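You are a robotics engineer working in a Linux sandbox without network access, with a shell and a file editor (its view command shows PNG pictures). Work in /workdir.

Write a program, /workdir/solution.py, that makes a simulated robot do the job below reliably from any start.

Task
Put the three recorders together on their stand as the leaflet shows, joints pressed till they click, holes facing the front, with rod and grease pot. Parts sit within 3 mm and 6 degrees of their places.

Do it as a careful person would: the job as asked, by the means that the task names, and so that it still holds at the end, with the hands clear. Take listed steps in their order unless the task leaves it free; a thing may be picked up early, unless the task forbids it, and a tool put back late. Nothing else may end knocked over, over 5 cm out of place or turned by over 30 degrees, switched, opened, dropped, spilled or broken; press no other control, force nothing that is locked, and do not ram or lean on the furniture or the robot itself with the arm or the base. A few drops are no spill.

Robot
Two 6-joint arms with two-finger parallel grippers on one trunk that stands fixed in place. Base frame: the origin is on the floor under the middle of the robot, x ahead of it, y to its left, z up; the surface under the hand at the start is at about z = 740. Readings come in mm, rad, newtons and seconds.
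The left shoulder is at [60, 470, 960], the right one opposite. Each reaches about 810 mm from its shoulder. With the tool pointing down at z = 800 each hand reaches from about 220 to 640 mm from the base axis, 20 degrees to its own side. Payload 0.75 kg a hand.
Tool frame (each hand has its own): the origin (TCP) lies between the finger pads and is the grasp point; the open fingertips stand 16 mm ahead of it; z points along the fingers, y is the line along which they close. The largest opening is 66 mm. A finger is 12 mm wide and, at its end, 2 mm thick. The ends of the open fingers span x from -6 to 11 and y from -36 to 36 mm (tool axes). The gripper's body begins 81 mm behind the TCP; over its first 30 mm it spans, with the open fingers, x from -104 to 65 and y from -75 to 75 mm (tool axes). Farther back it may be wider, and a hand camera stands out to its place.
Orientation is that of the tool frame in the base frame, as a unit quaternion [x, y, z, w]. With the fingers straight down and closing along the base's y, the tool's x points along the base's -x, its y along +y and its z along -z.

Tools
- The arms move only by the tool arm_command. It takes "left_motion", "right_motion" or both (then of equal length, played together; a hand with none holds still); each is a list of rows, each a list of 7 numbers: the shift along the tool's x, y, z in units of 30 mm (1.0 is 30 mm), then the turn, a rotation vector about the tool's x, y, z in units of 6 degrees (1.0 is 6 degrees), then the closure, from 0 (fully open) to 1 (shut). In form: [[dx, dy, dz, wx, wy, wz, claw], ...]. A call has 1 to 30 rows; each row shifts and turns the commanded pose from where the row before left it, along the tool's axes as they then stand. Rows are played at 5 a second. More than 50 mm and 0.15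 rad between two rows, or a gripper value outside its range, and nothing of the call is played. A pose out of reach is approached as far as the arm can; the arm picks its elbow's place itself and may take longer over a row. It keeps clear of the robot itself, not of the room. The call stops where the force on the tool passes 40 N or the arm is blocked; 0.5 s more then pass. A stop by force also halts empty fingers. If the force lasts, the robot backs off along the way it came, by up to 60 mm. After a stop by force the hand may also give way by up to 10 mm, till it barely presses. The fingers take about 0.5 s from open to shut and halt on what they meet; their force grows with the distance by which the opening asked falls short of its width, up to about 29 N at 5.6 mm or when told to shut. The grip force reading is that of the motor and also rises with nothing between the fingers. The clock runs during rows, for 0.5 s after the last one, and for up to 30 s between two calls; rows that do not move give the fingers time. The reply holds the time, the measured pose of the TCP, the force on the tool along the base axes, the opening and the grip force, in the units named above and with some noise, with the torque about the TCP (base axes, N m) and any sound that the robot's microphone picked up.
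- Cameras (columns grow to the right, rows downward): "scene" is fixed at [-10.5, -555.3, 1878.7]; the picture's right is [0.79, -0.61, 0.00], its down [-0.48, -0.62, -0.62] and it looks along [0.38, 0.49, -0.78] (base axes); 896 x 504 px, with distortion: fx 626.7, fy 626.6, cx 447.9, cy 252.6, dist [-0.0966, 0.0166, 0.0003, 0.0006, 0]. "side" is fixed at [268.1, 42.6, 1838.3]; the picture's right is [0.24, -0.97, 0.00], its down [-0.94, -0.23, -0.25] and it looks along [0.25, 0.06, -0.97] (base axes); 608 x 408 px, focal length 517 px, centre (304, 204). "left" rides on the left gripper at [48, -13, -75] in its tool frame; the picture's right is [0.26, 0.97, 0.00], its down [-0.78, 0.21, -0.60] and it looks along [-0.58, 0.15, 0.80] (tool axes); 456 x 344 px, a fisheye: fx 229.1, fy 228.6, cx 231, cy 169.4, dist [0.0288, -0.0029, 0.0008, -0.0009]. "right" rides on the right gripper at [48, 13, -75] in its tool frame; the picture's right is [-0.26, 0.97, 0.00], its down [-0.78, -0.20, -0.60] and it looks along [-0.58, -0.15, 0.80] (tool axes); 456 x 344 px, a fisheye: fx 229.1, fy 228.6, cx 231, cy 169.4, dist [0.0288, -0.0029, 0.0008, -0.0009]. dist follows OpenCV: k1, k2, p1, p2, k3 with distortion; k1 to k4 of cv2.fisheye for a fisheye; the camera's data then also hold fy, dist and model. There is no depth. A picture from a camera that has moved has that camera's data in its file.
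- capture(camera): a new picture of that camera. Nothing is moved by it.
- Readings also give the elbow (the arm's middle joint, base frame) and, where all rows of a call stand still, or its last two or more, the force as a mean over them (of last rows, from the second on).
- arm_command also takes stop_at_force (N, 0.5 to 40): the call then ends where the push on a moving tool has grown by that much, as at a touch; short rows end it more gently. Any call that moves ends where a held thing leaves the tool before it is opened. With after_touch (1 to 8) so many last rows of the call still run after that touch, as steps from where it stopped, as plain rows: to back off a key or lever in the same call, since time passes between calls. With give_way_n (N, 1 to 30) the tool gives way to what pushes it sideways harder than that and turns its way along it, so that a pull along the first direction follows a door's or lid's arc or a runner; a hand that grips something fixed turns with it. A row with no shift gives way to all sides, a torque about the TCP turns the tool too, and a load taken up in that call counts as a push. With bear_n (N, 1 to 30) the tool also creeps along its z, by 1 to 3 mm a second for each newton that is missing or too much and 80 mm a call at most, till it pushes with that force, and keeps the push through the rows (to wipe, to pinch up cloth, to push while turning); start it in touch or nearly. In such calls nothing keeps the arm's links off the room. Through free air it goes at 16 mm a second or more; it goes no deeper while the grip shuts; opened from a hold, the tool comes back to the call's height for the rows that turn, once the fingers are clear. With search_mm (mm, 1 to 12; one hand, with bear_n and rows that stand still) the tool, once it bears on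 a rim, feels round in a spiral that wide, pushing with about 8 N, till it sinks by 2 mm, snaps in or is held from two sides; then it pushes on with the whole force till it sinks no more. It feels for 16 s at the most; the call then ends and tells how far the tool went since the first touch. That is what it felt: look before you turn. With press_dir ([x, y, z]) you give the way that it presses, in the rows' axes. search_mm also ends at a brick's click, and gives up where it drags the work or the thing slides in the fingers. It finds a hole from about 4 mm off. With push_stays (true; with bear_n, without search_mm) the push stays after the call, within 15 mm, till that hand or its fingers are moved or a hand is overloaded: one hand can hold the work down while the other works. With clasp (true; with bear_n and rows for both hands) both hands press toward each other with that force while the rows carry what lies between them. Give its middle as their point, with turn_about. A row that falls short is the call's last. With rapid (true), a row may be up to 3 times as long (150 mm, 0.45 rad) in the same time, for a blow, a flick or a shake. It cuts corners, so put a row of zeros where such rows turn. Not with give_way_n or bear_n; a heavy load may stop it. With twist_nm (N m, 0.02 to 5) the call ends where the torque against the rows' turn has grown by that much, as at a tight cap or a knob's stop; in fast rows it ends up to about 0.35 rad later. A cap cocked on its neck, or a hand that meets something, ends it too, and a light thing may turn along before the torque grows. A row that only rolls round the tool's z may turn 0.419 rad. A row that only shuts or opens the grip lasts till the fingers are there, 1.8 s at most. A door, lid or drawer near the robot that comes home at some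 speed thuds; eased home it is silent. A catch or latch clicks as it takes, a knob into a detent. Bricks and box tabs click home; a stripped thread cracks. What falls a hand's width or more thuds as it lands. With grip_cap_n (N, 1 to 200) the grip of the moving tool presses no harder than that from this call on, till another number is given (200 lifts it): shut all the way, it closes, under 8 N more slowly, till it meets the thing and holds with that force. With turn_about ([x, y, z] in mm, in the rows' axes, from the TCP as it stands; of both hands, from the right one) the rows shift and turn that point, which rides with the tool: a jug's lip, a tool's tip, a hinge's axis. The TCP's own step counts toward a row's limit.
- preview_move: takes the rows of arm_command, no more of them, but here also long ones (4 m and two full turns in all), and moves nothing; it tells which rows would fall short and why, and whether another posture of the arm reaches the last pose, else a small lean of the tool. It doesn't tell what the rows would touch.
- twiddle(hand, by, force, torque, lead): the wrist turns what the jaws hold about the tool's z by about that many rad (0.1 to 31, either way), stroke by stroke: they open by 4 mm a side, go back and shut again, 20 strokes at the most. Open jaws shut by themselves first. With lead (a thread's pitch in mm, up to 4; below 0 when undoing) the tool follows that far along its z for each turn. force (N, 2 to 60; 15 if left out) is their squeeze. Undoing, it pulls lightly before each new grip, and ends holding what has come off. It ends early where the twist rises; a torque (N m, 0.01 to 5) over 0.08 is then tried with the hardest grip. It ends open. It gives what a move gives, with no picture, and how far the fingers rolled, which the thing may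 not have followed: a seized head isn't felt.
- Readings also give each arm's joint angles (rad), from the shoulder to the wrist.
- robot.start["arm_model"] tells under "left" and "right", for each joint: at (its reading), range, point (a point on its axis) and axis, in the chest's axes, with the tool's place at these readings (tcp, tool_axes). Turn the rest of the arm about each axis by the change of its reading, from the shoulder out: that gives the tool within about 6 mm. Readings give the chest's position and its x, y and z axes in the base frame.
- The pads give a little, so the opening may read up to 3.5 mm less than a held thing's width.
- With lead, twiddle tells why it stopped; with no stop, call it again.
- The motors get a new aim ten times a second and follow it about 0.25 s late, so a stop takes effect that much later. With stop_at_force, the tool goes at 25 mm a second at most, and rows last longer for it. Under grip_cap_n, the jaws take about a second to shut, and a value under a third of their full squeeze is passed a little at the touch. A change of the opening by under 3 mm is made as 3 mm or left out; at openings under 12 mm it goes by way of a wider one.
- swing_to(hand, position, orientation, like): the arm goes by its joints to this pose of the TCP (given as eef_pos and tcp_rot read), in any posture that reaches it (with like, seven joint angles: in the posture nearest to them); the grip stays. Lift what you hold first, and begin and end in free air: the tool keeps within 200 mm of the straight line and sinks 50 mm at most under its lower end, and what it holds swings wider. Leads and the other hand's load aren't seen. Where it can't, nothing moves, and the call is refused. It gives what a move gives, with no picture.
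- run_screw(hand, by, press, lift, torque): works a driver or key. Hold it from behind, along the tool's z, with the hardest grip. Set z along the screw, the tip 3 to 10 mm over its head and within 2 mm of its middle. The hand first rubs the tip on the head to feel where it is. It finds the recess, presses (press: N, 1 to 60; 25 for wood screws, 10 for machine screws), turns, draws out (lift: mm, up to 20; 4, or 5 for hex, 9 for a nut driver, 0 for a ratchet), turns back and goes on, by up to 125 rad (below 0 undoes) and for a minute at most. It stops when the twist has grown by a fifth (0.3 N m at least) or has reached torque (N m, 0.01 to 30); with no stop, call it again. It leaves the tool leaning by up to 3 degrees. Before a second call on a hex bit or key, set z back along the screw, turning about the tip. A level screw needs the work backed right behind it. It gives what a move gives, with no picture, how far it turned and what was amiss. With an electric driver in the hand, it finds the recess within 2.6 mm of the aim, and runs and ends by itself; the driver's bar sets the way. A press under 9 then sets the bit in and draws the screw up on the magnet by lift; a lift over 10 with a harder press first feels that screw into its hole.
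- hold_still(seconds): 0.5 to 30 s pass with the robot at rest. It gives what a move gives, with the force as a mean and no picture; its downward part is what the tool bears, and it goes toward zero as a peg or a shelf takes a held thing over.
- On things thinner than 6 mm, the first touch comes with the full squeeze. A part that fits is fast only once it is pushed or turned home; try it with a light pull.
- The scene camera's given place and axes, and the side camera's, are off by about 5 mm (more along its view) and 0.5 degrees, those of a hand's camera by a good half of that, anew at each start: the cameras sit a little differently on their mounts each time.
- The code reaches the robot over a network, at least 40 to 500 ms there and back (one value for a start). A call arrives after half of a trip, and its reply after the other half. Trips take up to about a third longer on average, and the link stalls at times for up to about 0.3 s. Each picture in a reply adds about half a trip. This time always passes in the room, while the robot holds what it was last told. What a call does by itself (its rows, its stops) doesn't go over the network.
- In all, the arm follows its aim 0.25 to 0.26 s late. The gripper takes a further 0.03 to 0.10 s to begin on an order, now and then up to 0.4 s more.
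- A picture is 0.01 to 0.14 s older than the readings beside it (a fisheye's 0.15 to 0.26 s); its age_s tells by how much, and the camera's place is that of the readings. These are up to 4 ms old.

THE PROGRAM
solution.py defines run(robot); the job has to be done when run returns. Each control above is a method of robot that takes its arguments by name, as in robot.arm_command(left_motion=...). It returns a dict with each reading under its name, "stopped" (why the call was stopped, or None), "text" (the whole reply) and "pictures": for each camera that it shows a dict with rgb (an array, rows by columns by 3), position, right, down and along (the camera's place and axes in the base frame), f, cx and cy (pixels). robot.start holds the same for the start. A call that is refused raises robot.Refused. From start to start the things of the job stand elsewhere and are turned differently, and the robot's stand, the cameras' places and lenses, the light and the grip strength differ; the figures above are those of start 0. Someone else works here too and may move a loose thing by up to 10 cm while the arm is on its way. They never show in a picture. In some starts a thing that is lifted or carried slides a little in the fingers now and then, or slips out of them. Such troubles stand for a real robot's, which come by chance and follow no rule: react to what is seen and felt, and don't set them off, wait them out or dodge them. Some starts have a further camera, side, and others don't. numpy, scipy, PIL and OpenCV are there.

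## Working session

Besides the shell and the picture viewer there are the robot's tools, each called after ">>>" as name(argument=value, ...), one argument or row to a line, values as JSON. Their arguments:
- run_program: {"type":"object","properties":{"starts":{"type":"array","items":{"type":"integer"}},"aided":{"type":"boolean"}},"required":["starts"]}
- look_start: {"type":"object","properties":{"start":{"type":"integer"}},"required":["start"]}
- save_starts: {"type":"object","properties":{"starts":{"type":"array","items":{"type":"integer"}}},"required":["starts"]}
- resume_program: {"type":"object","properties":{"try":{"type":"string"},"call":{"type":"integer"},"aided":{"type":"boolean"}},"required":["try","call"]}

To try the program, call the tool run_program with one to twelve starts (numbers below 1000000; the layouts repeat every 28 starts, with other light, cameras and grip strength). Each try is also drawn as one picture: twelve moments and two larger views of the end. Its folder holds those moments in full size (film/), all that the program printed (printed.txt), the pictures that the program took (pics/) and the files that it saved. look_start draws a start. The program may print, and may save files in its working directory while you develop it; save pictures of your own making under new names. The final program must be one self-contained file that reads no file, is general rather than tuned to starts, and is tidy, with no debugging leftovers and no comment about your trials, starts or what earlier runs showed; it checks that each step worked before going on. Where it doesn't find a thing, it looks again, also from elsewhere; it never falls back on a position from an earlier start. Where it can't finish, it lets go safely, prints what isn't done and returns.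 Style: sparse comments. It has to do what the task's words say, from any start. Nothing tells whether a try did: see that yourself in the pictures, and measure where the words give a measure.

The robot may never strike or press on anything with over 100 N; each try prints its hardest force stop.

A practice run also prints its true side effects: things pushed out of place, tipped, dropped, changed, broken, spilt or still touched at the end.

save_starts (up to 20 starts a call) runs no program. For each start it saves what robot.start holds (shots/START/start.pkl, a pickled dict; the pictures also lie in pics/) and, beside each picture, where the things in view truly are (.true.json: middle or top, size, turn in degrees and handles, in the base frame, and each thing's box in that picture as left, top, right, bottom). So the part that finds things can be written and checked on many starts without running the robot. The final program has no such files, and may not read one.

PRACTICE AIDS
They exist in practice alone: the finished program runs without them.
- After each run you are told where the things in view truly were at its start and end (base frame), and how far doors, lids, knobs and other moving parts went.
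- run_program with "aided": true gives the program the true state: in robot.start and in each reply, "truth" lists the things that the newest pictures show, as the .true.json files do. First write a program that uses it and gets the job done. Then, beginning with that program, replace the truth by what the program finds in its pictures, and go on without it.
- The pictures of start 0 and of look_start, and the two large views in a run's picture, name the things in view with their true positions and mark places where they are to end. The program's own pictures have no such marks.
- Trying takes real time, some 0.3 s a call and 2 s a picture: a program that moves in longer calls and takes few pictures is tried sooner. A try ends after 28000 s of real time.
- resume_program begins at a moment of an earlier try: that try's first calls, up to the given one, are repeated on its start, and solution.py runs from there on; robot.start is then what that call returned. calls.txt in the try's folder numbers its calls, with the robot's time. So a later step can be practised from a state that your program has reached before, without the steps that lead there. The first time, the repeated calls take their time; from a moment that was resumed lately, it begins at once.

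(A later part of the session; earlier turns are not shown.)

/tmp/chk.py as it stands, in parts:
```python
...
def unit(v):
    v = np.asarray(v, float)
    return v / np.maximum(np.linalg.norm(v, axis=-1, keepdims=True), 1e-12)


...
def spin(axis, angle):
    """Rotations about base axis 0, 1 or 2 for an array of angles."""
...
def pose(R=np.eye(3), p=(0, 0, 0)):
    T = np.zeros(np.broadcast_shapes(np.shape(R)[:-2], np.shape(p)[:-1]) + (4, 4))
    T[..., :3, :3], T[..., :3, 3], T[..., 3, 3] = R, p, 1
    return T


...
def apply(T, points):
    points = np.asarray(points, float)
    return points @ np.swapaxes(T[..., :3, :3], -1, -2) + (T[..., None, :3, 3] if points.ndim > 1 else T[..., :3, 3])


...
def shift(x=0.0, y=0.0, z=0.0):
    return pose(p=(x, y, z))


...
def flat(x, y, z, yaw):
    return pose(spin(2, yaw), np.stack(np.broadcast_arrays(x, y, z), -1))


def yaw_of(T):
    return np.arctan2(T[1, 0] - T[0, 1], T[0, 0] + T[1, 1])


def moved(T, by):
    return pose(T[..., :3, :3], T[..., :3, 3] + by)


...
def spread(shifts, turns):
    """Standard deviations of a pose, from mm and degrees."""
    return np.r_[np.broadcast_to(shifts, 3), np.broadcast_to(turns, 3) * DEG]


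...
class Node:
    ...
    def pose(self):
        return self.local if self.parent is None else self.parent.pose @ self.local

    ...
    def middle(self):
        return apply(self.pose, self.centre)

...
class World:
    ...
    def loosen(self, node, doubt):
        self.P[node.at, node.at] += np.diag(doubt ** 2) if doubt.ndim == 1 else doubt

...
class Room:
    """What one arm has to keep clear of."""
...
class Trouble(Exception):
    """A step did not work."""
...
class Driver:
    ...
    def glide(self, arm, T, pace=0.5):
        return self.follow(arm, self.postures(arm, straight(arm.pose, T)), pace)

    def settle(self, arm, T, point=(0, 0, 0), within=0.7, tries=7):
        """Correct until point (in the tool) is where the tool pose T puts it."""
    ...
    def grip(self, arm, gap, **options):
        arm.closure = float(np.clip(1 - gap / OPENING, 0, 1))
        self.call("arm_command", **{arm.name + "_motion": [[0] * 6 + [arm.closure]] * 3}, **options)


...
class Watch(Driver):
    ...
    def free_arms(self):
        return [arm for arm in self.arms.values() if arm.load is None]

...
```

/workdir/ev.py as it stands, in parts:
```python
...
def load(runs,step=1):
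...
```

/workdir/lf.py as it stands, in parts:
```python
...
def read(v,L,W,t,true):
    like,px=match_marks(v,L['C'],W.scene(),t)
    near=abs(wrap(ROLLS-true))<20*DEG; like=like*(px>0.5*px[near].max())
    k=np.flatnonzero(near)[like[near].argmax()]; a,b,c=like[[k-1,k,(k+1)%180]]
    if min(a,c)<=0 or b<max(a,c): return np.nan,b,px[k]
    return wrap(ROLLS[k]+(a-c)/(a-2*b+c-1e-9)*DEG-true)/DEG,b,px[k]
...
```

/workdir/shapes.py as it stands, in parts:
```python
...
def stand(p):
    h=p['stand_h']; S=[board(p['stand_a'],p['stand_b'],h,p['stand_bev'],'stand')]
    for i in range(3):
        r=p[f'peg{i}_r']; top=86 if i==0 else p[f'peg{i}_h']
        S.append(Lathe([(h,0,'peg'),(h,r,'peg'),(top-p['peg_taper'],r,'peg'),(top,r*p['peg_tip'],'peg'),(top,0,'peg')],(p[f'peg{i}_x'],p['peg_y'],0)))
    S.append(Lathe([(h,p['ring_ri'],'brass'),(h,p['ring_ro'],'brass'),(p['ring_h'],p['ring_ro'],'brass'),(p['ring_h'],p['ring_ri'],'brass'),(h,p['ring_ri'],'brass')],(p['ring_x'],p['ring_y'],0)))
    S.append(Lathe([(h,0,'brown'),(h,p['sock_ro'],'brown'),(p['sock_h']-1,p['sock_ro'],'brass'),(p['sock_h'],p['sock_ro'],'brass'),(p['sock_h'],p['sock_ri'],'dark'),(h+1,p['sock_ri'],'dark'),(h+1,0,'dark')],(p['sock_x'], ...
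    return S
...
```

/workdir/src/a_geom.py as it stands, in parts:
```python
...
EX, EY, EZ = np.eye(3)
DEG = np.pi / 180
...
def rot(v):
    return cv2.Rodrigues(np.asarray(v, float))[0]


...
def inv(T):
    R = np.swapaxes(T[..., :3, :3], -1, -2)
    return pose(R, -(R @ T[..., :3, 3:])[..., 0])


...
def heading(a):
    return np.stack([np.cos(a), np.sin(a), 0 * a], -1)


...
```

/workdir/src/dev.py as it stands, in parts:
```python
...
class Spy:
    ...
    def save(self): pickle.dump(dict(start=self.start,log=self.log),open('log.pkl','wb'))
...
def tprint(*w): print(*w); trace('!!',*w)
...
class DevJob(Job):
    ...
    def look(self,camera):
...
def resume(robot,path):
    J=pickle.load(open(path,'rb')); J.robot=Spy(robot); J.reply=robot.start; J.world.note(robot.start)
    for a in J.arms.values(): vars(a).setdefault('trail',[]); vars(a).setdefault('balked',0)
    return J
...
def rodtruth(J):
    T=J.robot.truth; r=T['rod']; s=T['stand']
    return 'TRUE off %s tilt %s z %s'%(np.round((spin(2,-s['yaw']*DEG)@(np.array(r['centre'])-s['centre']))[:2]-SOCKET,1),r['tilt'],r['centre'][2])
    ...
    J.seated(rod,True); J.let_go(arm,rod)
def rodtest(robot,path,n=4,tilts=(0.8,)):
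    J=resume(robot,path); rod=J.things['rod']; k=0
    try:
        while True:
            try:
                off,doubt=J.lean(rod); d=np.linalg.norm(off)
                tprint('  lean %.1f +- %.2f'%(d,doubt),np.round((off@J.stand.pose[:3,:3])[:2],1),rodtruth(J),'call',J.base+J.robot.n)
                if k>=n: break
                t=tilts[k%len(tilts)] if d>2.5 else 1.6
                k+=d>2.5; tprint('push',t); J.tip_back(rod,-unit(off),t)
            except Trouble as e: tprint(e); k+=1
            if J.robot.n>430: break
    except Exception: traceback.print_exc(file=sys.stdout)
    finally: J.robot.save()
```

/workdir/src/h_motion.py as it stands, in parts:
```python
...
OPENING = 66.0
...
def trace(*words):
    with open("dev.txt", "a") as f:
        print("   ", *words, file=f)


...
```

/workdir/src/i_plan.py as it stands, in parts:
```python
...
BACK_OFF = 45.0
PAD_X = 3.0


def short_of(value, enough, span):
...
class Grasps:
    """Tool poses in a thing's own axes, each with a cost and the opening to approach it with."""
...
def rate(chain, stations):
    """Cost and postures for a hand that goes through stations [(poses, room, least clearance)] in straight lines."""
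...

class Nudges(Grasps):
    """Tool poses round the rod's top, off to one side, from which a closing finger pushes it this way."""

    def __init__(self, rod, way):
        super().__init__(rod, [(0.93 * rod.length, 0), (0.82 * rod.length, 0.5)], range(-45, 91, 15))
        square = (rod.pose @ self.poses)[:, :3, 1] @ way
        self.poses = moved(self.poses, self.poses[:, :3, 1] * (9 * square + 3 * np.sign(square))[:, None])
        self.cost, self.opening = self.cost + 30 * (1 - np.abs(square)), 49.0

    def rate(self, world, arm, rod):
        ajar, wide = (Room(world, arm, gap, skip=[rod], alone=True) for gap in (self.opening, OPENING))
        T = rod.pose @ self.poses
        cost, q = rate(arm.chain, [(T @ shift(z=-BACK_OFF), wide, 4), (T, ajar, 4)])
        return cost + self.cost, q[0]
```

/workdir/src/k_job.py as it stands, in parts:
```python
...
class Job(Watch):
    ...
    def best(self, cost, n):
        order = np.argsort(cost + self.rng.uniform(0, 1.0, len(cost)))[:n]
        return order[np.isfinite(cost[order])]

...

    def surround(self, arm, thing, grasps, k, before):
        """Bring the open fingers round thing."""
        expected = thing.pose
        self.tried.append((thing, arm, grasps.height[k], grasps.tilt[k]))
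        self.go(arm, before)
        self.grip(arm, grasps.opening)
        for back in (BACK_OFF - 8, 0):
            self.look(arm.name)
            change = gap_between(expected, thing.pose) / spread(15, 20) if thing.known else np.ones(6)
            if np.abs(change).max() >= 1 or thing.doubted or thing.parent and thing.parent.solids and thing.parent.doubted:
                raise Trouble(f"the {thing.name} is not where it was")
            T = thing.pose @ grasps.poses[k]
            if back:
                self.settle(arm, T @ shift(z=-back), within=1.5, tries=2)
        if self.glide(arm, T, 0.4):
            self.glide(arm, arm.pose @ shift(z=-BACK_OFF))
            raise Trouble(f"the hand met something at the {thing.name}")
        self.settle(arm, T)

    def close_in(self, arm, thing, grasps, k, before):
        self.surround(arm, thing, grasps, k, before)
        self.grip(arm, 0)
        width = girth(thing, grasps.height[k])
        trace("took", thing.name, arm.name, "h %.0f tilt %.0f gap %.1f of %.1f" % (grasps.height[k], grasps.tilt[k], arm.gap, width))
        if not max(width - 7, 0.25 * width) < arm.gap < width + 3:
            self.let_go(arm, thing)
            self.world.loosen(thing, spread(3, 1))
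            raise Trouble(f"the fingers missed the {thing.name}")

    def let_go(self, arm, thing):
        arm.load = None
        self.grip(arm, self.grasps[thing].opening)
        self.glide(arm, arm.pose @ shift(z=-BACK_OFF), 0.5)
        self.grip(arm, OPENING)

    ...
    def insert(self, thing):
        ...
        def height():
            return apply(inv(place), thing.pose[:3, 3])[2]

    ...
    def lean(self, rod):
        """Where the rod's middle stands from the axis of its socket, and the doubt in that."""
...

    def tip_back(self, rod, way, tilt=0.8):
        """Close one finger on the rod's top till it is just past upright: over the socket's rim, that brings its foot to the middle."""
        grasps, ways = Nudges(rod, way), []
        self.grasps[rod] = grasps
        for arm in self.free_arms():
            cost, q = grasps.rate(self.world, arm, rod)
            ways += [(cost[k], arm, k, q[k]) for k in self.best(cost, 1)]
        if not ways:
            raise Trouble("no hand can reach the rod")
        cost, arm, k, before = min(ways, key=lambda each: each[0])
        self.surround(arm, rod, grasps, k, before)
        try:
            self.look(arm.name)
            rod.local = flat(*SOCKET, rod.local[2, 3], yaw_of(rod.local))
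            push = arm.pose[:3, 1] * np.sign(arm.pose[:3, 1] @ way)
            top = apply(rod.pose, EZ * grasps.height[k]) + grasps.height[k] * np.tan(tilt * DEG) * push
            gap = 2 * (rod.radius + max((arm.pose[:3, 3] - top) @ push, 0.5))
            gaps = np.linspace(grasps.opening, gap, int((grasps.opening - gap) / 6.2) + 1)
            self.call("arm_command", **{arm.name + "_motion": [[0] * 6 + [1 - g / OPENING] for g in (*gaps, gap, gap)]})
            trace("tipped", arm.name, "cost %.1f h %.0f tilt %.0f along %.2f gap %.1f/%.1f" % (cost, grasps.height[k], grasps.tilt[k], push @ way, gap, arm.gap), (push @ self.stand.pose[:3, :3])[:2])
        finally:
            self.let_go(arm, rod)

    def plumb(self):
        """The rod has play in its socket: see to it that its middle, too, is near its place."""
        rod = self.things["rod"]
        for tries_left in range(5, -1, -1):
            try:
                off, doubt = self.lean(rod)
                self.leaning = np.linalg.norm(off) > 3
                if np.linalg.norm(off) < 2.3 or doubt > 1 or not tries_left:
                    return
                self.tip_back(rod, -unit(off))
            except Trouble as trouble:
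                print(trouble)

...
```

>>> resume_program(
  try="032_start49",
  call=593,
  aided=true,
)

```text
start 49: the program ran to its end; ended at 1625 s after 256 calls; force stops 0; side effects: none; picture: runs/039_start49/film.png
truly, at the start (base frame, mm): recorder stand middle [501.0, 156.0, 783.0], turned 30.0 degrees; brown foot joint middle [361.0, -323.0, 792.0], turned 110.0 degrees; cream foot joint middle [426.0, 578.0, 776.0], turned -106.0 degrees; black foot joint middle [598.0, -223.0, 767.0], turned -55.0 degrees; cleaning rod middle [426.0, -211.0, 772.0], turned -96.0 degrees; cork grease pot middle [505.0, 529.0, 750.0], turned -80.0 degrees; brown middle joint middle [438.0, -102.0, 772.0], turned -96.0 degrees; brown head joint middle [439.0, 458.0, 772.0], turned -94.0 degrees; cream middle joint middle [432.0, -157.0, 772.0], turned -96.0 degrees; cream head joint middle [429.0, 323.0, 772.0], turned -94.0 degrees; black middle joint middle [443.0, -48.0, 772.0], turned -96.0 degrees; black head joint middle [434.0, 388.0, 772.0], turned -94.0 degrees; long felted rest middle [438.0, -126.0, 756.0], turned -96.0 degrees; short felted rest middle [434.0, 390.0, 755.0], turned -94.0 degrees
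truly, at the end (base frame, mm): recorder stand middle [502.0, 156.0, 783.0], turned 30.0 degrees; brown foot joint middle [426.0, 112.0, 816.0], turned 30.0 degrees; cream foot joint middle [488.0, 148.0, 800.0], turned 31.0 degrees; black foot joint middle [542.0, 179.0, 791.0], turned -92.0 degrees; cleaning rod middle [575.0, 235.0, 876.0], turned 57.0 degrees; cork grease pot middle [599.0, 184.0, 774.0], turned 95.0 degrees; brown middle joint middle [425.0, 113.0, 967.0], turned 29.0 degrees; brown head joint middle [439.0, 458.0, 772.0], turned -94.0 degrees; cream middle joint middle [488.0, 148.0, 904.0], turned 31.0 degrees; cream head joint middle [429.0, 323.0, 772.0], turned -94.0 degrees; black middle joint middle [542.0, 179.0, 869.0], turned -92.0 degrees; black head joint middle [434.0, 388.0, 772.0], turned -94.0 degrees; short felted rest middle [434.0, 390.0, 755.0], turned -94.0 degrees; recorder leaflet middle [778.0, 117.0, 873.0], turned -92.0 degrees; long felted rest middle [438.0, -128.0, 756.0], turned -96.0 degrees
  lean 3.0 +- 0.27 [-0.4  3. ] TRUE off [-1.1  3.3] tilt 2 z 876.0 call 597
push 0.8
  lean 2.7 +- 0.33 [ 0.2 -2.7] TRUE off [-0.2 -3. ] tilt 2 z 877.0 call 619
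push 0.5
  lean 3.2 +- 0.24 [-0.6  3.1] TRUE off [-1.1  3.3] tilt 2 z 876.0 call 639
push 0.8
  lean 3.9 +- 0.24 [ 0.1 -3.9] TRUE off [-0.7 -3.8] tilt 2 z 876.0 call 658
push 0.5
  lean 2.6 +- 0.25 [-0.9  2.5] TRUE off [-1.6  2.5] tilt 2 z 876.0 call 680
push 0.8
  lean 3.7 +- 0.25 [-0.2 -3.7] TRUE off [-0.7 -3.8] tilt 2 z 876.0 call 701
push 0.5
  lean 3.2 +- 0.22 [1. 3.] TRUE off [0.2 3.7] tilt 2 z 876.0 call 724
push 0.8
  lean 3.4 +- 0.25 [-1.6 -3. ] TRUE off [-2.4 -2.8] tilt 2 z 876.0 call 743
push 0.5
  lean 3.3 +- 0.26 [-0.4  3.2] TRUE off [-1.1  3.3] tilt 2 z 876.0 call 768
push 0.8
  lean 3.7 +- 0.24 [ 0.7 -3.6] TRUE off [-0.2 -3. ] tilt 2 z 876.0 call 789
push 0.5
  lean 3.2 +- 0.28 [-0.8  3.1] TRUE off [-1.1  3.3] tilt 2 z 876.0 call 809
push 0.8
  lean 3.6 +- 0.27 [-0.5 -3.6] TRUE off [-1.5 -3.3] tilt 2 z 876.0 call 828
push 0.5
  lean 3.1 +- 0.25 [0.9 2.9] TRUE off [0.2 3.7] tilt 2 z 876.0 call 849
```

```bash
cd /workdir; grep -h "tipped\|STOP\|SHORT\|!! " runs/$(ls -t runs | head -1)/dev.txt | cut -c1-170
```

```text
    !!   lean 3.0 +- 0.27 [-0.4  3. ] TRUE off [-1.1  3.3] tilt 2 z 876.0 call 597
    !! push 0.8
    tipped left cost 0.7 h 184 tilt 60 along 1.00 gap 22.4/22.7 [ 0.08 -1.  ]
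    !!   lean 2.7 +- 0.33 [ 0.2 -2.7] TRUE off [-0.2 -3. ] tilt 2 z 877.0 call 619
    !! push 0.5
    tipped left cost 0.4 h 209 tilt 60 along 1.00 gap 22.2/22.7 [-0.09  1.  ]
    !!   lean 3.2 +- 0.24 [-0.6  3.1] TRUE off [-1.1  3.3] tilt 2 z 876.0 call 639
    !! push 0.8
    tipped left cost 0.5 h 209 tilt 60 along 0.99 gap 19.7/19.4 [ 0.08 -1.  ]
    !!   lean 3.9 +- 0.24 [ 0.1 -3.9] TRUE off [-0.7 -3.8] tilt 2 z 876.0 call 658
    !! push 0.5
    tipped left cost 0.7 h 209 tilt 60 along 1.00 gap 19.8/19.4 [-0.08  1.  ]
    !!   lean 2.6 +- 0.25 [-0.9  2.5] TRUE off [-1.6  2.5] tilt 2 z 876.0 call 680
    !! push 0.8
    tipped left cost 1.4 h 209 tilt 60 along 0.97 gap 21.1/20.9 [ 0.08 -1.  ]
    !!   lean 3.7 +- 0.25 [-0.2 -3.7] TRUE off [-0.7 -3.8] tilt 2 z 876.0 call 701
    !! push 0.5
    tipped left cost 0.5 h 209 tilt 45 along 0.99 gap 18.3/18.0 [0.17 0.98]
    !!   lean 3.2 +- 0.22 [1. 3.] TRUE off [0.2 3.7] tilt 2 z 876.0 call 724
    !! push 0.8
    tipped left cost 0.3 h 209 tilt 60 along 0.99 gap 16.6/16.9 [-0.42 -0.9 ]
    !!   lean 3.4 +- 0.25 [-1.6 -3. ] TRUE off [-2.4 -2.8] tilt 2 z 876.0 call 743
    !! push 0.5
    tipped left cost 0.3 h 209 tilt 30 along 1.00 gap 20.8/20.9 [0.42 0.91]
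    !!   lean 3.3 +- 0.26 [-0.4  3.2] TRUE off [-1.1  3.3] tilt 2 z 876.0 call 768
    !! push 0.8
    tipped left cost 0.4 h 209 tilt 60 along 1.00 gap 18.5/19.1 [ 0.09 -1.  ]
    !!   lean 3.7 +- 0.24 [ 0.7 -3.6] TRUE off [-0.2 -3. ] tilt 2 z 876.0 call 789
    !! push 0.5
    tipped left cost 0.8 h 184 tilt 60 along 0.99 gap 23.0/23.0 [-0.09  1.  ]
    !!   lean 3.2 +- 0.28 [-0.8  3.1] TRUE off [-1.1  3.3] tilt 2 z 876.0 call 809
    !! push 0.8
    tipped left cost 0.8 h 209 tilt 60 along 0.99 gap 19.9/20.2 [ 0.09 -1.  ]
    !!   lean 3.6 +- 0.27 [-0.5 -3.6] TRUE off [-1.5 -3.3] tilt 2 z 876.0 call 828
    !! push 0.5
    tipped left cost 0.2 h 209 tilt 60 along 1.00 gap 18.8/19.1 [0.18 0.98]
    !!   lean 3.1 +- 0.25 [0.9 2.9] TRUE off [0.2 3.7] tilt 2 z 876.0 call 849
```

```bash
cd /workdir; python3 - <<'E'
p='src/k_job.py'; s=open(p).read()
a=s.index('    def tip_back(self, rod, way'); b=s.index('    def plumb(self):')
s=s[:a]+'''    def tip_back(self, rod, way, tilt=0.8):
        """Ease the rod's top a little past upright with one finger: over the socket's rim, that brings its foot to the middle."""
        grasps, ways = Grasps(rod, [(0.93 * rod.length, 0), (0.82 * rod.length, 0.5)], range(-45, 91, 15)), []
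        for arm in self.free_arms():
            cost, q = nudgings(self.world, arm, rod, grasps, way)
            ways += [(cost[k], arm, k, q[k]) for k in self.best(cost, 1)]
        if not ways:
            raise Trouble("no hand can reach the rod")
        cost, arm, k, before = min(ways, key=lambda each: each[0])
        self.surround(arm, rod, grasps, k, before)
        rod.local = flat(*SOCKET, rod.local[2, 3], yaw_of(rod.local))
        top = apply(rod.pose, EZ * grasps.height[k])
        push = arm.pose[:3, 1] * np.sign(arm.pose[:3, 1] @ way)
        end = top @ push + grasps.height[k] * np.tan(tilt * DEG) + arm.gap / 2 - rod.radius
        try:
            shorts = []
            for _ in range(2):
                short = end - arm.pose[:3, 3] @ push
                if short > 0.7:
                    self.glide(arm, moved(arm.pose, short * push), 0.03)
                    shorts.append(end - arm.pose[:3, 3] @ push)
            trace("tipped", arm.name, "cost %.1f h %.0f tilt %.0f along %.2f gap %.1f" % (cost, grasps.height[k], grasps.tilt[k], push @ way, arm.gap), (push @ self.stand.pose[:3, :3])[:2], np.array(shorts))
        finally:
            self.grip(arm, grasps.opening + PARTING)
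            self.glide(arm, arm.pose @ shift(z=-BACK_OFF), 0.3)
            self.grip(arm, OPENING)

'''+s[b:]
open(p,'w').write(s)
p='src/i_plan.py'; s=open(p).read()
s=s[:s.index('class Nudges(')]+'''def nudgings(world, arm, thing, grasps, way):
    """Rate the grasps from which one open finger can push thing this way, and then part from it."""
    ajar, parted, wide = (Room(world, arm, gap, skip=[thing], alone=True) for gap in (grasps.opening, grasps.opening + PARTING, OPENING))
    T, back = thing.pose @ grasps.poses, shift(z=-BACK_OFF)
    square = T[:, :3, 1] @ way
    end = moved(T, 16 * T[:, :3, 1] * np.sign(square)[:, None])
    cost, q = rate(arm.chain, [(T @ back, wide, 4), (T, ajar, 4), (end, parted, 4), (end @ back, wide, 4)])
    return cost + grasps.cost + 30 * (1 - np.abs(square)), q[0]
'''
s=s.replace("PAD_X = 3.0\n","PAD_X = 3.0\nPARTING = 14.0\n")
open(p,'w').write(s)
E
cat > solution.py <<'E'
import sys; sys.path.insert(0,'/workdir/src')
from dev import *
def run(robot):
    rodtest(robot,'/workdir/runs/032_start49/cp_rod.pkl',12,(0.8,))
E
python3 -c "import solution"
```

```text
(no output)
```

>>> resume_program(
  try="032_start49",
  call=593,
  aided=true,
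)

```text
start 49: the program ran to its end; ended at 1784 s after 318 calls; force stops 0; side effects: none; picture: runs/040_start49/film.png
truly, at the start (base frame, mm): recorder stand middle [501.0, 156.0, 783.0], turned 30.0 degrees; brown foot joint middle [361.0, -323.0, 792.0], turned 110.0 degrees; cream foot joint middle [426.0, 578.0, 776.0], turned -106.0 degrees; black foot joint middle [598.0, -223.0, 767.0], turned -55.0 degrees; cleaning rod middle [426.0, -211.0, 772.0], turned -96.0 degrees; cork grease pot middle [505.0, 529.0, 750.0], turned -80.0 degrees; brown middle joint middle [438.0, -102.0, 772.0], turned -96.0 degrees; brown head joint middle [439.0, 458.0, 772.0], turned -94.0 degrees; cream middle joint middle [432.0, -157.0, 772.0], turned -96.0 degrees; cream head joint middle [429.0, 323.0, 772.0], turned -94.0 degrees; black middle joint middle [443.0, -48.0, 772.0], turned -96.0 degrees; black head joint middle [434.0, 388.0, 772.0], turned -94.0 degrees; long felted rest middle [438.0, -126.0, 756.0], turned -96.0 degrees; short felted rest middle [434.0, 390.0, 755.0], turned -94.0 degrees
truly, at the end (base frame, mm): recorder stand middle [502.0, 156.0, 783.0], turned 30.0 degrees; brown foot joint middle [426.0, 112.0, 816.0], turned 30.0 degrees; cream foot joint middle [488.0, 148.0, 800.0], turned 31.0 degrees; black foot joint middle [542.0, 179.0, 791.0], turned -92.0 degrees; cleaning rod middle [578.0, 234.0, 876.0], turned 49.0 degrees; cork grease pot middle [599.0, 184.0, 774.0], turned 95.0 degrees; brown middle joint middle [425.0, 113.0, 967.0], turned 29.0 degrees; brown head joint middle [439.0, 458.0, 772.0], turned -94.0 degrees; cream middle joint middle [488.0, 148.0, 904.0], turned 31.0 degrees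; cream head joint middle [429.0, 323.0, 772.0], turned -94.0 degrees; black middle joint middle [542.0, 179.0, 869.0], turned -91.0 degrees; black head joint middle [434.0, 388.0, 772.0], turned -94.0 degrees; short felted rest middle [434.0, 390.0, 755.0], turned -94.0 degrees; recorder leaflet middle [778.0, 117.0, 873.0], turned -92.0 degrees; long felted rest middle [438.0, -128.0, 756.0], turned -96.0 degrees
  lean 3.0 +- 0.27 [-0.4  3. ] TRUE off [-1.1  3.3] tilt 2 z 876.0 call 597
push 0.8
  lean 2.3 +- 0.33 [ 0.1 -2.3] TRUE off [-0.5 -1.6] tilt 1 z 877.0 call 618
push 1.6
  lean 3.2 +- 0.23 [-1.5  2.9] TRUE off [-1.6  2.5] tilt 2 z 876.0 call 638
push 0.8
  lean 3.3 +- 0.24 [-2.2 -2.4] TRUE off [-3.3 -2.3] tilt 2 z 876.0 call 657
push 0.8
  lean 3.1 +- 0.25 [1.7 2.6] TRUE off [1.1 3.2] tilt 2 z 876.0 call 676
push 0.8
  lean 2.0 +- 0.27 [ 0.4 -2. ] TRUE off [-0.5 -1.6] tilt 1 z 877.0 call 697
push 1.6
  lean 3.3 +- 0.24 [-1.2  3. ] TRUE off [-1.6  2.5] tilt 2 z 876.0 call 719
push 0.8
  lean 3.5 +- 0.26 [-1.5 -3.2] TRUE off [-2.4 -2.8] tilt 2 z 876.0 call 736
push 0.8
  lean 3.4 +- 0.28 [1.7 3. ] TRUE off [1.1 3.2] tilt 2 z 876.0 call 751
push 0.8
  lean 3.3 +- 0.22 [-1.9 -2.6] TRUE off [-2.4 -2.8] tilt 2 z 876.0 call 772
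push 0.8
  lean 3.3 +- 0.28 [2.6 2. ] TRUE off [1.5 1.8] tilt 2 z 876.0 call 791
push 0.8
  lean 2.5 +- 0.27 [-2.3 -0.9] TRUE off [-2.3 -0.6] tilt 1 z 877.0 call 810
push 1.6
  lean 3.2 +- 0.24 [1.3 2.9] TRUE off [1.1 3.2] tilt 2 z 876.0 call 833
push 0.8
  lean 3.0 +- 0.22 [-2.8 -1. ] TRUE off [-3.6 -1. ] tilt 2 z 876.0 call 854
push 0.8
  lean 2.0 +- 0.25 [1.7 1.1] TRUE off [1. 1.] tilt 1 z 877.0 call 873
push 1.6
  lean 3.7 +- 0.32 [-1.4 -3.4] TRUE off [-1.5 -3.3] tilt 2 z 876.0 call 891
push 0.8
  lean 3.5 +- 0.27 [3.2 1.5] TRUE off [2.3 1.3] tilt 2 z 876.0 call 911
```

```bash
cd /workdir; grep -h "tipped\|STOP\|SHORT\|!! " runs/$(ls -t runs | head -1)/dev.txt | cut -c1-170
```

```text
    !!   lean 3.0 +- 0.27 [-0.4  3. ] TRUE off [-1.1  3.3] tilt 2 z 876.0 call 597
    !! push 0.8
    tipped left cost 0.7 h 184 tilt 60 along 1.00 gap 26.6 [ 0.09 -1.  ] [0.45]
    !!   lean 2.3 +- 0.33 [ 0.1 -2.3] TRUE off [-0.5 -1.6] tilt 1 z 877.0 call 618
    !! push 1.6
    tipped left cost 0.8 h 209 tilt 60 along 0.98 gap 26.6 [0.18 0.98] [1.87 1.3 ]
    !!   lean 3.2 +- 0.23 [-1.5  2.9] TRUE off [-1.6  2.5] tilt 2 z 876.0 call 638
    !! push 0.8
    tipped left cost 2.9 h 184 tilt 60 along 0.93 gap 25.9 [ 0.09 -1.  ] [0.12]
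    !!   lean 3.3 +- 0.24 [-2.2 -2.4] TRUE off [-3.3 -2.3] tilt 2 z 876.0 call 657
    !! push 0.8
    tipped left cost 0.2 h 209 tilt 60 along 1.00 gap 25.9 [0.64 0.76] [ 1.44 -0.8 ]
    !!   lean 3.1 +- 0.25 [1.7 2.6] TRUE off [1.1 3.2] tilt 2 z 876.0 call 676
    !! push 0.8
    tipped left cost 0.4 h 209 tilt 60 along 0.99 gap 25.9 [-0.42 -0.91] [1.44 0.01]
    !!   lean 2.0 +- 0.27 [ 0.4 -2. ] TRUE off [-0.5 -1.6] tilt 1 z 877.0 call 697
    !! push 1.6
    tipped left cost 1.0 h 184 tilt 60 along 0.99 gap 25.9 [-0.09  1.  ] [ 2.39 -0.57]
    !!   lean 3.3 +- 0.24 [-1.2  3. ] TRUE off [-1.6  2.5] tilt 2 z 876.0 call 719
    !! push 0.8
    tipped left cost 1.8 h 209 tilt 60 along 0.96 gap 25.9 [ 0.08 -1.  ] [-0.8]
    !!   lean 3.5 +- 0.26 [-1.5 -3.2] TRUE off [-2.4 -2.8] tilt 2 z 876.0 call 736
    !! push 0.8
    tipped left cost 0.1 h 209 tilt 60 along 1.00 gap 25.9 [0.42 0.91] [-1.25]
    !!   lean 3.4 +- 0.28 [1.7 3. ] TRUE off [1.1 3.2] tilt 2 z 876.0 call 751
    !! push 0.8
    tipped left cost 0.3 h 209 tilt 45 along 1.00 gap 25.9 [-0.42 -0.91] [ 2.03 -0.33]
    !!   lean 3.3 +- 0.22 [-1.9 -2.6] TRUE off [-2.4 -2.8] tilt 2 z 876.0 call 772
    !! push 0.8
    tipped left cost 0.3 h 209 tilt 60 along 1.00 gap 25.9 [0.64 0.77] [-0.28]
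    !!   lean 3.3 +- 0.28 [2.6 2. ] TRUE off [1.5 1.8] tilt 2 z 876.0 call 791
    !! push 0.8
    tipped left cost 0.1 h 209 tilt 60 along 1.00 gap 25.9 [-0.82 -0.58] [-0.75]
    !!   lean 2.5 +- 0.27 [-2.3 -0.9] TRUE off [-2.3 -0.6] tilt 1 z 877.0 call 810
    !! push 1.6
    tipped left cost 0.1 h 209 tilt -15 along 1.00 gap 25.9 [0.94 0.34] [-0.16]
    !!   lean 3.2 +- 0.24 [1.3 2.9] TRUE off [1.1 3.2] tilt 2 z 876.0 call 833
    !! push 0.8
    tipped left cost 0.2 h 209 tilt 45 along 1.00 gap 25.9 [-0.42 -0.91] [ 2.08 -0.15]
    !!   lean 3.0 +- 0.22 [-2.8 -1. ] TRUE off [-3.6 -1. ] tilt 2 z 876.0 call 854
    !! push 0.8
    tipped left cost 0.0 h 209 tilt 60 along 1.00 gap 25.9 [0.94 0.34] [-0.5]
    !!   lean 2.0 +- 0.25 [1.7 1.1] TRUE off [1. 1.] tilt 1 z 877.0 call 873
    !! push 1.6
    tipped left cost 0.1 h 209 tilt 60 along 1.00 gap 25.9 [-0.82 -0.57] [1.57 1.37]
    !!   lean 3.7 +- 0.32 [-1.4 -3.4] TRUE off [-1.5 -3.3] tilt 2 z 876.0 call 891
    !! push 0.8
    tipped left cost 0.3 h 209 tilt 45 along 1.00 gap 25.9 [0.42 0.91] [ 1.4 -0.4]
    !!   lean 3.5 +- 0.27 [3.2 1.5] TRUE off [2.3 1.3] tilt 2 z 876.0 call 911
```

```bash
cd /workdir; cat >> src/dev.py <<'E'
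def steptest(robot,path,n=7):
    J=resume(robot,path); rod=J.things['rod']; W=J.world
    try:
        for trial in range(n):
            try:
                off,doubt=J.lean(rod); way=-unit(off)
                tprint('lean %.1f'%np.linalg.norm(off),np.round((off@J.stand.pose[:3,:3])[:2],1),rodtruth(J))
                grasps=Grasps(rod,[(0.93*rod.length,0)],range(-45,91,15)); ways=[]
                for arm in J.free_arms():
                    cost,q=nudgings(W,arm,rod,grasps,way); cost=cost+(grasps.tilt/60)**2*(trial%2); ways+=[(cost[k],arm,k,q[k]) for k in J.best(cost,1)]
                cost,arm,k,before=min(ways,key=lambda e:e[0]); J.surround(arm,rod,grasps,k,before)
                h=grasps.height[k]; push=arm.pose[:3,1]*np.sign(arm.pose[:3,1]@way); side=np.cross(EZ,push)
                axis=lambda: apply(J.stand.pose,(*SOCKET,STAND_TOP+h))
                face=lambda: (arm.pose[:3,3]-axis())@push-arm.gap/2+rod.radius
                tprint('  tilt',grasps.tilt[k],'along %.2f'%(push@way))
                def see(tag):
                    W.loosen(rod,spread((0.3,0.3,0),(0.9,0.9,0))); J.look(arm.name); d=apply(rod.pose,EZ*h)-axis(); T=J.robot.truth
                    t=np.array(T['rod']['centre'])-np.array(T['stand']['centre'])-spin(2,T['stand']['yaw']*DEG)@(*SOCKET,0); t[2]=0
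                    tprint('   %s finger %5.1f (side %4.1f)  rod %5.1f side %4.1f   true mid %4.1f side %4.1f tilt %s'%(tag,face(),(arm.pose[:3,3]-axis())@side,d@push,d@side,t@push,t@side,T['rod']['tilt']))
                see('at  ')
                for X in (-4,-2,-0.5,1,2.5):
                    if X-face()>0.5: J.glide(arm,moved(arm.pose,(X-face())*push),0.03); see('push')
                J.grip(arm,grasps.opening+PARTING); see('open')
                J.glide(arm,arm.pose@shift(z=-BACK_OFF),0.3); J.grip(arm,OPENING)
            except Trouble as e: tprint(e)
        off,doubt=J.lean(rod); tprint('lean %.1f'%np.linalg.norm(off),np.round((off@J.stand.pose[:3,:3])[:2],1),rodtruth(J))
    except Exception: traceback.print_exc(file=sys.stdout)
    finally: J.robot.save()
E
cat > solution.py <<'E'
import sys; sys.path.insert(0,'/workdir/src')
from dev import *
def run(robot):
    steptest(robot,'/workdir/runs/032_start49/cp_rod.pkl',6)
E
python3 -c "import solution"
```

```text
(no output)
```

>>> resume_program(
  try="032_start49",
  call=593,
  aided=true,
)

```text
start 49: the program ran to its end; ended at 1433 s after 182 calls; force stops 0; side effects: none; picture: runs/041_start49/film.png
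truly, at the start (base frame, mm): recorder stand middle [501.0, 156.0, 783.0], turned 30.0 degrees; brown foot joint middle [361.0, -323.0, 792.0], turned 110.0 degrees; cream foot joint middle [426.0, 578.0, 776.0], turned -106.0 degrees; black foot joint middle [598.0, -223.0, 767.0], turned -55.0 degrees; cleaning rod middle [426.0, -211.0, 772.0], turned -96.0 degrees; cork grease pot middle [505.0, 529.0, 750.0], turned -80.0 degrees; brown middle joint middle [438.0, -102.0, 772.0], turned -96.0 degrees; brown head joint middle [439.0, 458.0, 772.0], turned -94.0 degrees; cream middle joint middle [432.0, -157.0, 772.0], turned -96.0 degrees; cream head joint middle [429.0, 323.0, 772.0], turned -94.0 degrees; black middle joint middle [443.0, -48.0, 772.0], turned -96.0 degrees; black head joint middle [434.0, 388.0, 772.0], turned -94.0 degrees; long felted rest middle [438.0, -126.0, 756.0], turned -96.0 degrees; short felted rest middle [434.0, 390.0, 755.0], turned -94.0 degrees
truly, at the end (base frame, mm): recorder stand middle [502.0, 156.0, 783.0], turned 30.0 degrees; brown foot joint middle [426.0, 112.0, 816.0], turned 30.0 degrees; cream foot joint middle [488.0, 148.0, 800.0], turned 31.0 degrees; black foot joint middle [542.0, 179.0, 791.0], turned -92.0 degrees; cleaning rod middle [573.0, 231.0, 876.0], turned 56.0 degrees; cork grease pot middle [599.0, 184.0, 774.0], turned 95.0 degrees; brown middle joint middle [425.0, 113.0, 967.0], turned 29.0 degrees; brown head joint middle [439.0, 458.0, 772.0], turned -94.0 degrees; cream middle joint middle [488.0, 148.0, 904.0], turned 31.0 degrees; cream head joint middle [429.0, 323.0, 772.0], turned -94.0 degrees; black middle joint middle [542.0, 179.0, 869.0], turned -92.0 degrees; black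 head joint middle [434.0, 388.0, 772.0], turned -94.0 degrees; short felted rest middle [434.0, 390.0, 755.0], turned -94.0 degrees; recorder leaflet middle [778.0, 117.0, 873.0], turned -92.0 degrees; long felted rest middle [438.0, -128.0, 756.0], turned -96.0 degrees
de  0.5   true mid -2.5 side  1.6 tilt 1
   push finger  -2.3 (side  1.8)  rod  -2.5 side  3.2   true mid -1.5 side  1.5 tilt 1
   push finger  -0.2 (side  2.3)  rod  -0.3 side  5.2   true mid -0.5 side  2.4 tilt 2
   push finger   1.9 (side  2.9)  rod   1.8 side  5.1   true mid  0.5 side  2.3 tilt 2
   push finger   2.4 (side  3.1)  rod   2.4 side  5.2   true mid  1.5 side  2.2 tilt 2
   open finger  -4.4 (side  3.9)  rod   2.6 side  5.6   true mid  1.5 side  2.2 tilt 2
lean 3.3 [2.8 1.7] TRUE off [2.3 1.3] tilt 2 z 876.0
  tilt -15 along 1.00
   at   finger -12.9 (side -0.4)  rod  -6.6 side  0.1   true mid -2.7 side  0.2 tilt 2
   push finger  -3.8 (side  0.4)  rod  -4.2 side  0.4   true mid -1.3 side -0.2 tilt 1
   push finger  -2.4 (side  0.9)  rod  -2.9 side  0.6   true mid -0.4 side  0.2 tilt 1
   push finger  -0.7 (side  1.0)  rod  -0.6 side  0.9   true mid  0.8 side -2.6 tilt 2
   push finger   0.8 (side  1.2)  rod  -0.1 side -5.6   true mid  0.8 side -2.6 tilt 2
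   push finger   2.8 (side  1.9)  rod   1.6 side -5.8   true mid  1.2 side -3.5 tilt 2
   open finger  -3.9 (side  2.0)  rod   1.8 side -5.7   true mid  2.1 side -3.1 tilt 2
lean 3.0 [-2.7  1.5] TRUE off [-3.5  1.3] tilt 2 z 876.0
  tilt 15 along 1.00
   at   finger -12.7 (side -1.1)  rod  -5.6 side -0.2   true mid -3.7 side -0.3 tilt 2
   push finger  -4.7 (side -0.9)  rod  -5.6 side -0.1   true mid -3.7 side -0.3 tilt 2
   push finger  -2.3 (side -1.1)  rod  -3.8 side  0.4   true mid -2.6 side  0.6 tilt 1
   push finger  -0.3 (side -0.5)  rod  -1.9 side  2.0   true mid -1.5 side  2.5 tilt 2
   push finger   1.2 (side -0.5)  rod  -0.5 side  3.7   true mid -0.5 side  2.4 tilt 1
   push finger   2.1 (side  0.4)  rod   0.4 side  3.4   true mid -0.5 side  2.4 tilt 1
   open finger  -4.6 (side  0.5)  rod   0.4 side  3.6   true mid -0.5 side  2.4 tilt 1
lean 2.2 [1.3 1.8] TRUE off [0.6 2.3] tilt 1 z 877.0
  tilt 60 along 1.00
   at   finger -10.8 (side  1.3)  rod  -4.1 side -0.9   true mid -2.2 side -1.1 tilt 1
   push finger  -6.4 (side  1.7)  rod  -4.1 side -0.8   true mid -2.2 side -1.1 tilt 1
   push finger  -1.0 (side  1.8)  rod  -0.4 side -5.2   true mid  0.3 side -3.7 tilt 2
   push finger   0.6 (side  1.8)  rod   1.1 side -5.2   true mid  1.3 side -3.5 tilt 2
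   push finger   2.2 (side  2.1)  rod   2.5 side -5.5   true mid  1.3 side -3.5 tilt 2
   open finger  -4.7 (side  3.0)  rod   2.4 side -5.5   true mid  1.3 side -3.5 tilt 2
lean 3.1 [-2.9  0.9] TRUE off [-3.5  1.3] tilt 2 z 876.0
```

```bash
cd /workdir; cat runs/041_start49/printed.txt | head -28
```

```text
lean 3.0 [-0.5  3. ] TRUE off [-1.1  3.3] tilt 2 z 876.0
  tilt 60 along 1.00
   at   finger -12.7 (side  2.4)  rod  -6.4 side  0.0   true mid -3.4 side -0.9 tilt 2
   push finger  -3.7 (side  3.9)  rod  -2.8 side  0.0   true mid -1.2 side -1.2 tilt 1
   push finger  -2.4 (side  3.0)  rod  -1.6 side -0.9   true mid -0.4 side -1.8 tilt 1
   push finger   0.0 (side  3.3)  rod   1.1 side  2.3   true mid  0.4 side -2.3 tilt 1
   push finger   2.3 (side  2.7)  rod   3.2 side -1.8   true mid  1.8 side -2.1 tilt 1
   open finger  -4.5 (side  2.7)  rod   3.4 side -1.8   true mid  1.8 side -2.1 tilt 1
lean 2.2 [-0.8 -2. ] TRUE off [-1.9 -2. ] tilt 1 z 877.0
  tilt 30 along 1.00
   at   finger -10.8 (side -1.5)  rod  -3.9 side -1.0   true mid -2.6 side  0.9 tilt 1
   push finger  -5.4 (side -1.6)  rod  -3.9 side -1.3   true mid -2.6 side  0.9 tilt 1
   push finger  -2.2 (side -1.8)  rod  -3.2 side -0.7   true mid -2.6 side  0.9 tilt 1
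   push finger  -0.3 (side -2.1)  rod  -1.3 side  4.6   true mid -1.3 side  3.8 tilt 2
   push finger   1.2 (side -2.4)  rod  -0.4 side  4.8   true mid -0.3 side  3.7 tilt 2
   push finger   2.4 (side -1.5)  rod   0.8 side  5.1   true mid -0.3 side  3.7 tilt 2
   open finger  -4.9 (side -1.5)  rod   0.8 side  5.8   true mid  0.7 side  3.6 tilt 2
lean 2.6 [-2.3  1.3] TRUE off [-3.   2.1] tilt 2 z 876.0
  tilt 45 along 1.00
   at   finger -12.9 (side  1.7)  rod  -6.4 side  0.2   true mid -3.6 side  0.6 tilt 2
   push finger  -4.2 (side  1.6)  rod  -4.7 side  0.5   true mid -2.5 side  1.6 tilt 1
   push finger  -2.3 (side  1.8)  rod  -2.5 side  3.2   true mid -1.5 side  1.5 tilt 1
   push finger  -0.2 (side  2.3)  rod  -0.3 side  5.2   true mid -0.5 side  2.4 tilt 2
   push finger   1.9 (side  2.9)  rod   1.8 side  5.1   true mid  0.5 side  2.3 tilt 2
   push finger   2.4 (side  3.1)  rod   2.4 side  5.2   true mid  1.5 side  2.2 tilt 2
   open finger  -4.4 (side  3.9)  rod   2.6 side  5.6   true mid  1.5 side  2.2 tilt 2
lean 3.3 [2.8 1.7] TRUE off [2.3 1.3] tilt 2 z 876.0
  tilt -15 along 1.00
```

```bash
cd /workdir; sed -n '/^def rot(/,/^def inv/p' src/a_geom.py; python3 - <<'E'
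p='src/k_job.py'; s=open(p).read()
a=s.index('    def tip_back(self, rod, way'); b=s.index('    def plumb(self):')
s=s[:a]+'''    def prop(self, rod, off, slant=0.85):
        """Take the rod by its top and lean it on the socket's rim with its foot in the middle, where it leans least."""
        grasps, ways = Grasps(rod, [(0.93 * rod.length, 0), (0.82 * rod.length, 0.5)]), []
        upright = self.stand.pose @ flat(*SOCKET, STAND_TOP, yaw_of(rod.local))
        ends = propped(grasps, off @ upright[:3, :3], slant)
        for arm in self.free_arms():
            cost, q = proppings(self.world, arm, rod, grasps, upright @ ends)
            ways += [(cost[k], arm, k, q[k]) for k in self.best(cost, 1)]
        if not ways:
            raise Trouble("no hand can reach the rod")
        cost, arm, k, before = min(ways, key=lambda way: way[0])
        self.close_in(arm, rod, grasps, k, before)
        held = inv(arm.pose) @ rod.pose
        held[1, 3] -= apply(held, EZ * grasps.height[k])[1]
        rod.local = flat(*SOCKET, STAND_TOP, yaw_of(rod.local))
        try:
            T = rod.pose @ ends[k] @ inv(held)
            self.glide(arm, T, 0.1)
            miss = self.settle(arm, T, within=0.4)
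            trace("propped", arm.name, "cost %.1f h %.0f tilt %.0f miss %.2f" % (cost, grasps.height[k], grasps.tilt[k], miss), apply(inv(self.stand.pose) @ arm.pose @ held, EZ * grasps.height[k]) - (*SOCKET, STAND_TOP + grasps.height[k]))
        finally:
            self.let_go(arm, rod)

'''+s[b:]
s=s.replace("self.tip_back(rod, -unit(off))","self.prop(rod, off)")
s=s.replace('''    def surround(self, arm, thing, grasps, k, before):
        """Bring the open fingers round thing."""
''','''    def close_in(self, arm, thing, grasps, k, before):
        """Bring the open fingers round thing, and shut them."""
''').replace('''        self.settle(arm, T)

    def close_in(self, arm, thing, grasps, k, before):
        self.surround(arm, thing, grasps, k, before)
        self.grip(arm, 0)
''','''        self.settle(arm, T)
        self.grip(arm, 0)
''')
open(p,'w').write(s)
s=open('old/final2/src/i_plan.py').read().rstrip('\n')+'''


def propped(grasps, lean, slant):
    """For each grasp of the rod, a pose for it against its seat: just lifted, its top aside along the way that the fingers
    close, and its foot swung further that way than the socket allows, so that it bears lightly on the rim."""
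    aside = grasps.poses[:, :3, 1] * np.where(grasps.poses[:, :3, 1] @ lean < 0, -1, 1)[:, None]
    top = np.outer(grasps.height, EZ)
    swung = pose(rot(np.cross(aside, EZ) * 3 * DEG), top + 2 * EZ + aside * grasps.height[:, None] * np.tan(slant * DEG))
    return swung @ pose(p=-top)


def proppings(world, arm, rod, grasps, places):
    """Rate the grasps by which the arm can take the rod and bring it to the place that goes with each."""
    ajar, wide = (Room(world, arm, gap, skip=[rod], alone=True) for gap in (grasps.opening, OPENING))
    start, end, back = rod.pose @ grasps.poses, places @ grasps.poses, shift(z=-BACK_OFF)
    cost, q = rate(arm.chain, [(start @ back, wide, 4), (start, ajar, 4), (end, ajar, 4), (end @ back, wide, 4)])
    return cost + grasps.cost, q[0]
'''
open('src/i_plan.py','w').write(s)
p='src/dev.py'; s=open(p).read()
s=s[:s.index('def rodtest(')]+'''def rodtest(robot,path,n=4,tilts=(0.85,)):
    J=resume(robot,path); rod=J.things['rod']
    try:
        for k in range(n+1):
            try:
                off,doubt=J.lean(rod); d=np.linalg.norm(off)
                tprint('  lean %.1f +- %.2f'%(d,doubt),np.round((off@J.stand.pose[:3,:3])[:2],1),rodtruth(J),'call',J.base+J.robot.n)
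                if k<n: t=tilts[k%len(tilts)]; trace('prop',t); J.prop(rod,off,t)
            except Trouble as e: tprint(e)
    except Exception: traceback.print_exc(file=sys.stdout)
    finally: J.robot.save()
'''
open(p,'w').write(s)
E
python3 - <<'E'
import sys,time; sys.path.insert(0,'/workdir/src')
from dev import *
import glob
for f in sorted(glob.glob('/workdir/runs/0[23][2-5]_*/cp_brown_head.pkl'))+['/workdir/runs/032_start49/cp_rod.pkl']:
    J=pickle.load(open(f,'rb'))
    rod=J.things['rod']; out=[]; t=time.time()
    g=Grasps(rod,[(0.93*rod.length,0),(0.82*rod.length,0.5)]); up=J.stand.pose@flat(*SOCKET,STAND_TOP,yaw_of(rod.local))
    for a in np.arange(4)*np.pi/2:
        ends=propped(g,heading(a),0.85)
        c=[proppings(J.world,arm,rod,g,up@ends)[0] for arm in J.arms.values()]; i=np.argmin([x.min() for x in c]); k=c[i].argmin()
        out.append('%4.1f/%s%-3d'%(c[i][k],'lr'[i],g.tilt[k]))
    print(f.split('/')[-2],*out,'%.1fs'%((time.time()-t)/4),apply(ends[k],EZ*g.height[k]),ends[k][:3,3])
E
cat > solution.py <<'E'
import sys; sys.path.insert(0,'/workdir/src')
from dev import *
def run(robot):
    rodtest(robot,'/workdir/runs/032_start49/cp_rod.pkl',12,(0.85,))
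E
python3 -c "import solution"
```

```text
def rot(v):
    return cv2.Rodrigues(np.asarray(v, float))[0]


def rotvec(R):
    return Rotation.from_matrix(R).as_rotvec()


def spin(axis, angle):
    """Rotations about base axis 0, 1 or 2 for an array of angles."""
    i, j = (axis + 1) % 3, (axis + 2) % 3
    R = np.zeros(np.shape(angle) + (3, 3))
    R[..., axis, axis] = 1
    R[..., i, i] = R[..., j, j] = np.cos(angle)
    R[..., j, i] = np.sin(angle)
    R[..., i, j] = -R[..., j, i]
    return R


def pose(R=np.eye(3), p=(0, 0, 0)):
    T = np.zeros(np.broadcast_shapes(np.shape(R)[:-2], np.shape(p)[:-1]) + (4, 4))
    T[..., :3, :3], T[..., :3, 3], T[..., 3, 3] = R, p, 1
    return T


def inv(T):
Traceback (most recent call last):
  File "<stdin>", line 9, in <module>
  File "/workdir/src/i_plan.py", line 184, in propped
    swung = pose(rot(np.cross(aside, EZ) * 3 * DEG), top + 2 * EZ + aside * grasps.height[:, None] * np.tan(slant * DEG))
                 ~~~^^^^^^^^^^^^^^^^^^^^^^^^^^^^^^^
  File "/workdir/src/a_geom.py", line 22, in rot
    return cv2.Rodrigues(np.asarray(v, float))[0]
           ~~~~~~~~~~~~~^^^^^^^^^^^^^^^^^^^^^^
cv2.error: OpenCV(4.12.0) /io/opencv/modules/calib3d/src/calibration_base.cpp:131: error: (-2:Unspecified error) in function 'void cv::Rodrigues(cv::InputArray, cv::OutputArray, cv::OutputArray)'
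> Input matrix must be 1x3 or 3x1 for a rotation vector, or 3x3 for a rotation matrix:
>     '((srcSz == Size(3, 1) || srcSz == Size(1, 3)) && srccn == 1) || (srcSz == Size(1, 1) && srccn == 3) || (srcSz == Size(3, 3) && srccn == 1)'
> where
>     'srcSz' is [3 x 672]
```

```bash
cd /workdir; python3 - <<'E'
p='src/i_plan.py'; s=open(p).read()
s=s.replace('''    swung = pose(rot(np.cross(aside, EZ) * 3 * DEG), top + 2 * EZ + aside * grasps.height[:, None] * np.tan(slant * DEG))
    return swung @ pose(p=-top)
''','''    swing = Rotation.from_rotvec(np.cross(aside, EZ) * 2.5 * DEG).as_matrix()
    return pose(swing, top + 2 * EZ + aside * grasps.height[:, None] * np.tan(slant * DEG)) @ pose(p=-top)
''')
open(p,'w').write(s)
import sys,time; sys.path.insert(0,'/workdir/src')
from dev import *
import glob
for f in sorted(glob.glob('/workdir/runs/0[23][2-5]_*/cp_brown_head.pkl'))+['/workdir/runs/032_start49/cp_rod.pkl']:
    J=pickle.load(open(f,'rb'))
    rod=J.things['rod']; out=[]; t=time.time()
    g=Grasps(rod,[(0.93*rod.length,0),(0.82*rod.length,0.5)]); up=J.stand.pose@flat(*SOCKET,STAND_TOP,yaw_of(rod.local))
    for a in np.arange(4)*np.pi/2:
        ends=propped(g,heading(a),0.85)
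        c=[proppings(J.world,arm,rod,g,up@ends)[0] for arm in J.arms.values()]; i=np.argmin([x.min() for x in c]); k=c[i].argmin()
        out.append('%4.1f/%s%-3d'%(c[i][k],'lr'[i],g.tilt[k]))
    print(f.split('/')[-2],*out,'%.1fs'%((time.time()-t)/4),apply(ends[k],EZ*g.height[k]),ends[k][:3,3])
E
```

```text
022_start21  0.0/l0    0.0/l0    0.0/l0    0.0/l0   0.1s [ -2.68  -1.55 210.88] [-10.57  -6.11   2.2 ]
022_start8  0.0/l0    0.0/l0    0.0/l0    0.0/l0   0.3s [ -1.55  -2.68 210.88] [ -6.11 -10.57   2.2 ]
024_start30  0.0/r0    0.0/r0    0.0/r0    0.0/r0   0.3s [ -3.1    0.   210.88] [-12.21   0.     2.2 ]
024_start34  0.0/r0    0.0/r0    0.0/r0    0.0/r0   0.3s [ -3.1    0.   210.88] [-12.21   0.     2.2 ]
024_start45  0.0/l0    0.0/l0    0.0/l0    0.0/l0   0.2s [ -2.68  -1.55 210.88] [-10.57  -6.11   2.2 ]
025_start63  0.0/r0    0.0/r0    0.0/r0    0.0/r0   0.3s [  2.68  -1.55 210.88] [10.57 -6.11  2.2 ]
025_start66  0.0/r0    0.0/r0    0.0/r0    0.0/r0   0.3s [ -3.1    0.   210.88] [-12.21   0.     2.2 ]
025_start70  0.0/l0    0.0/l0    0.0/l0    0.0/l0   0.1s [ -0.8   -2.99 210.88] [ -3.16 -11.79   2.2 ]
025_start75  0.0/r0    0.0/r0    0.0/r0    0.0/r0   0.2s [ -3.1    0.   210.88] [-12.21   0.     2.2 ]
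032_start49  0.0/l0    0.0/l0    0.0/l0    0.0/l0   0.2s [ -3.1    0.   210.88] [-12.21   0.     2.2 ]
032_start60  0.0/l0    0.1/l0    0.1/l0    0.0/l0   0.1s [  0.8   -2.99 210.88] [  3.16 -11.79   2.2 ]
033_start60  0.0/l0    0.1/l0    0.1/l0    0.0/l0   0.1s [  1.55  -2.68 210.88] [  6.11 -10.57   2.2 ]
032_start49  0.0/l0    0.0/l0    0.0/l0    0.0/l0   0.2s [ -3.1    0.   210.88] [-12.21   0.     2.2 ]
```

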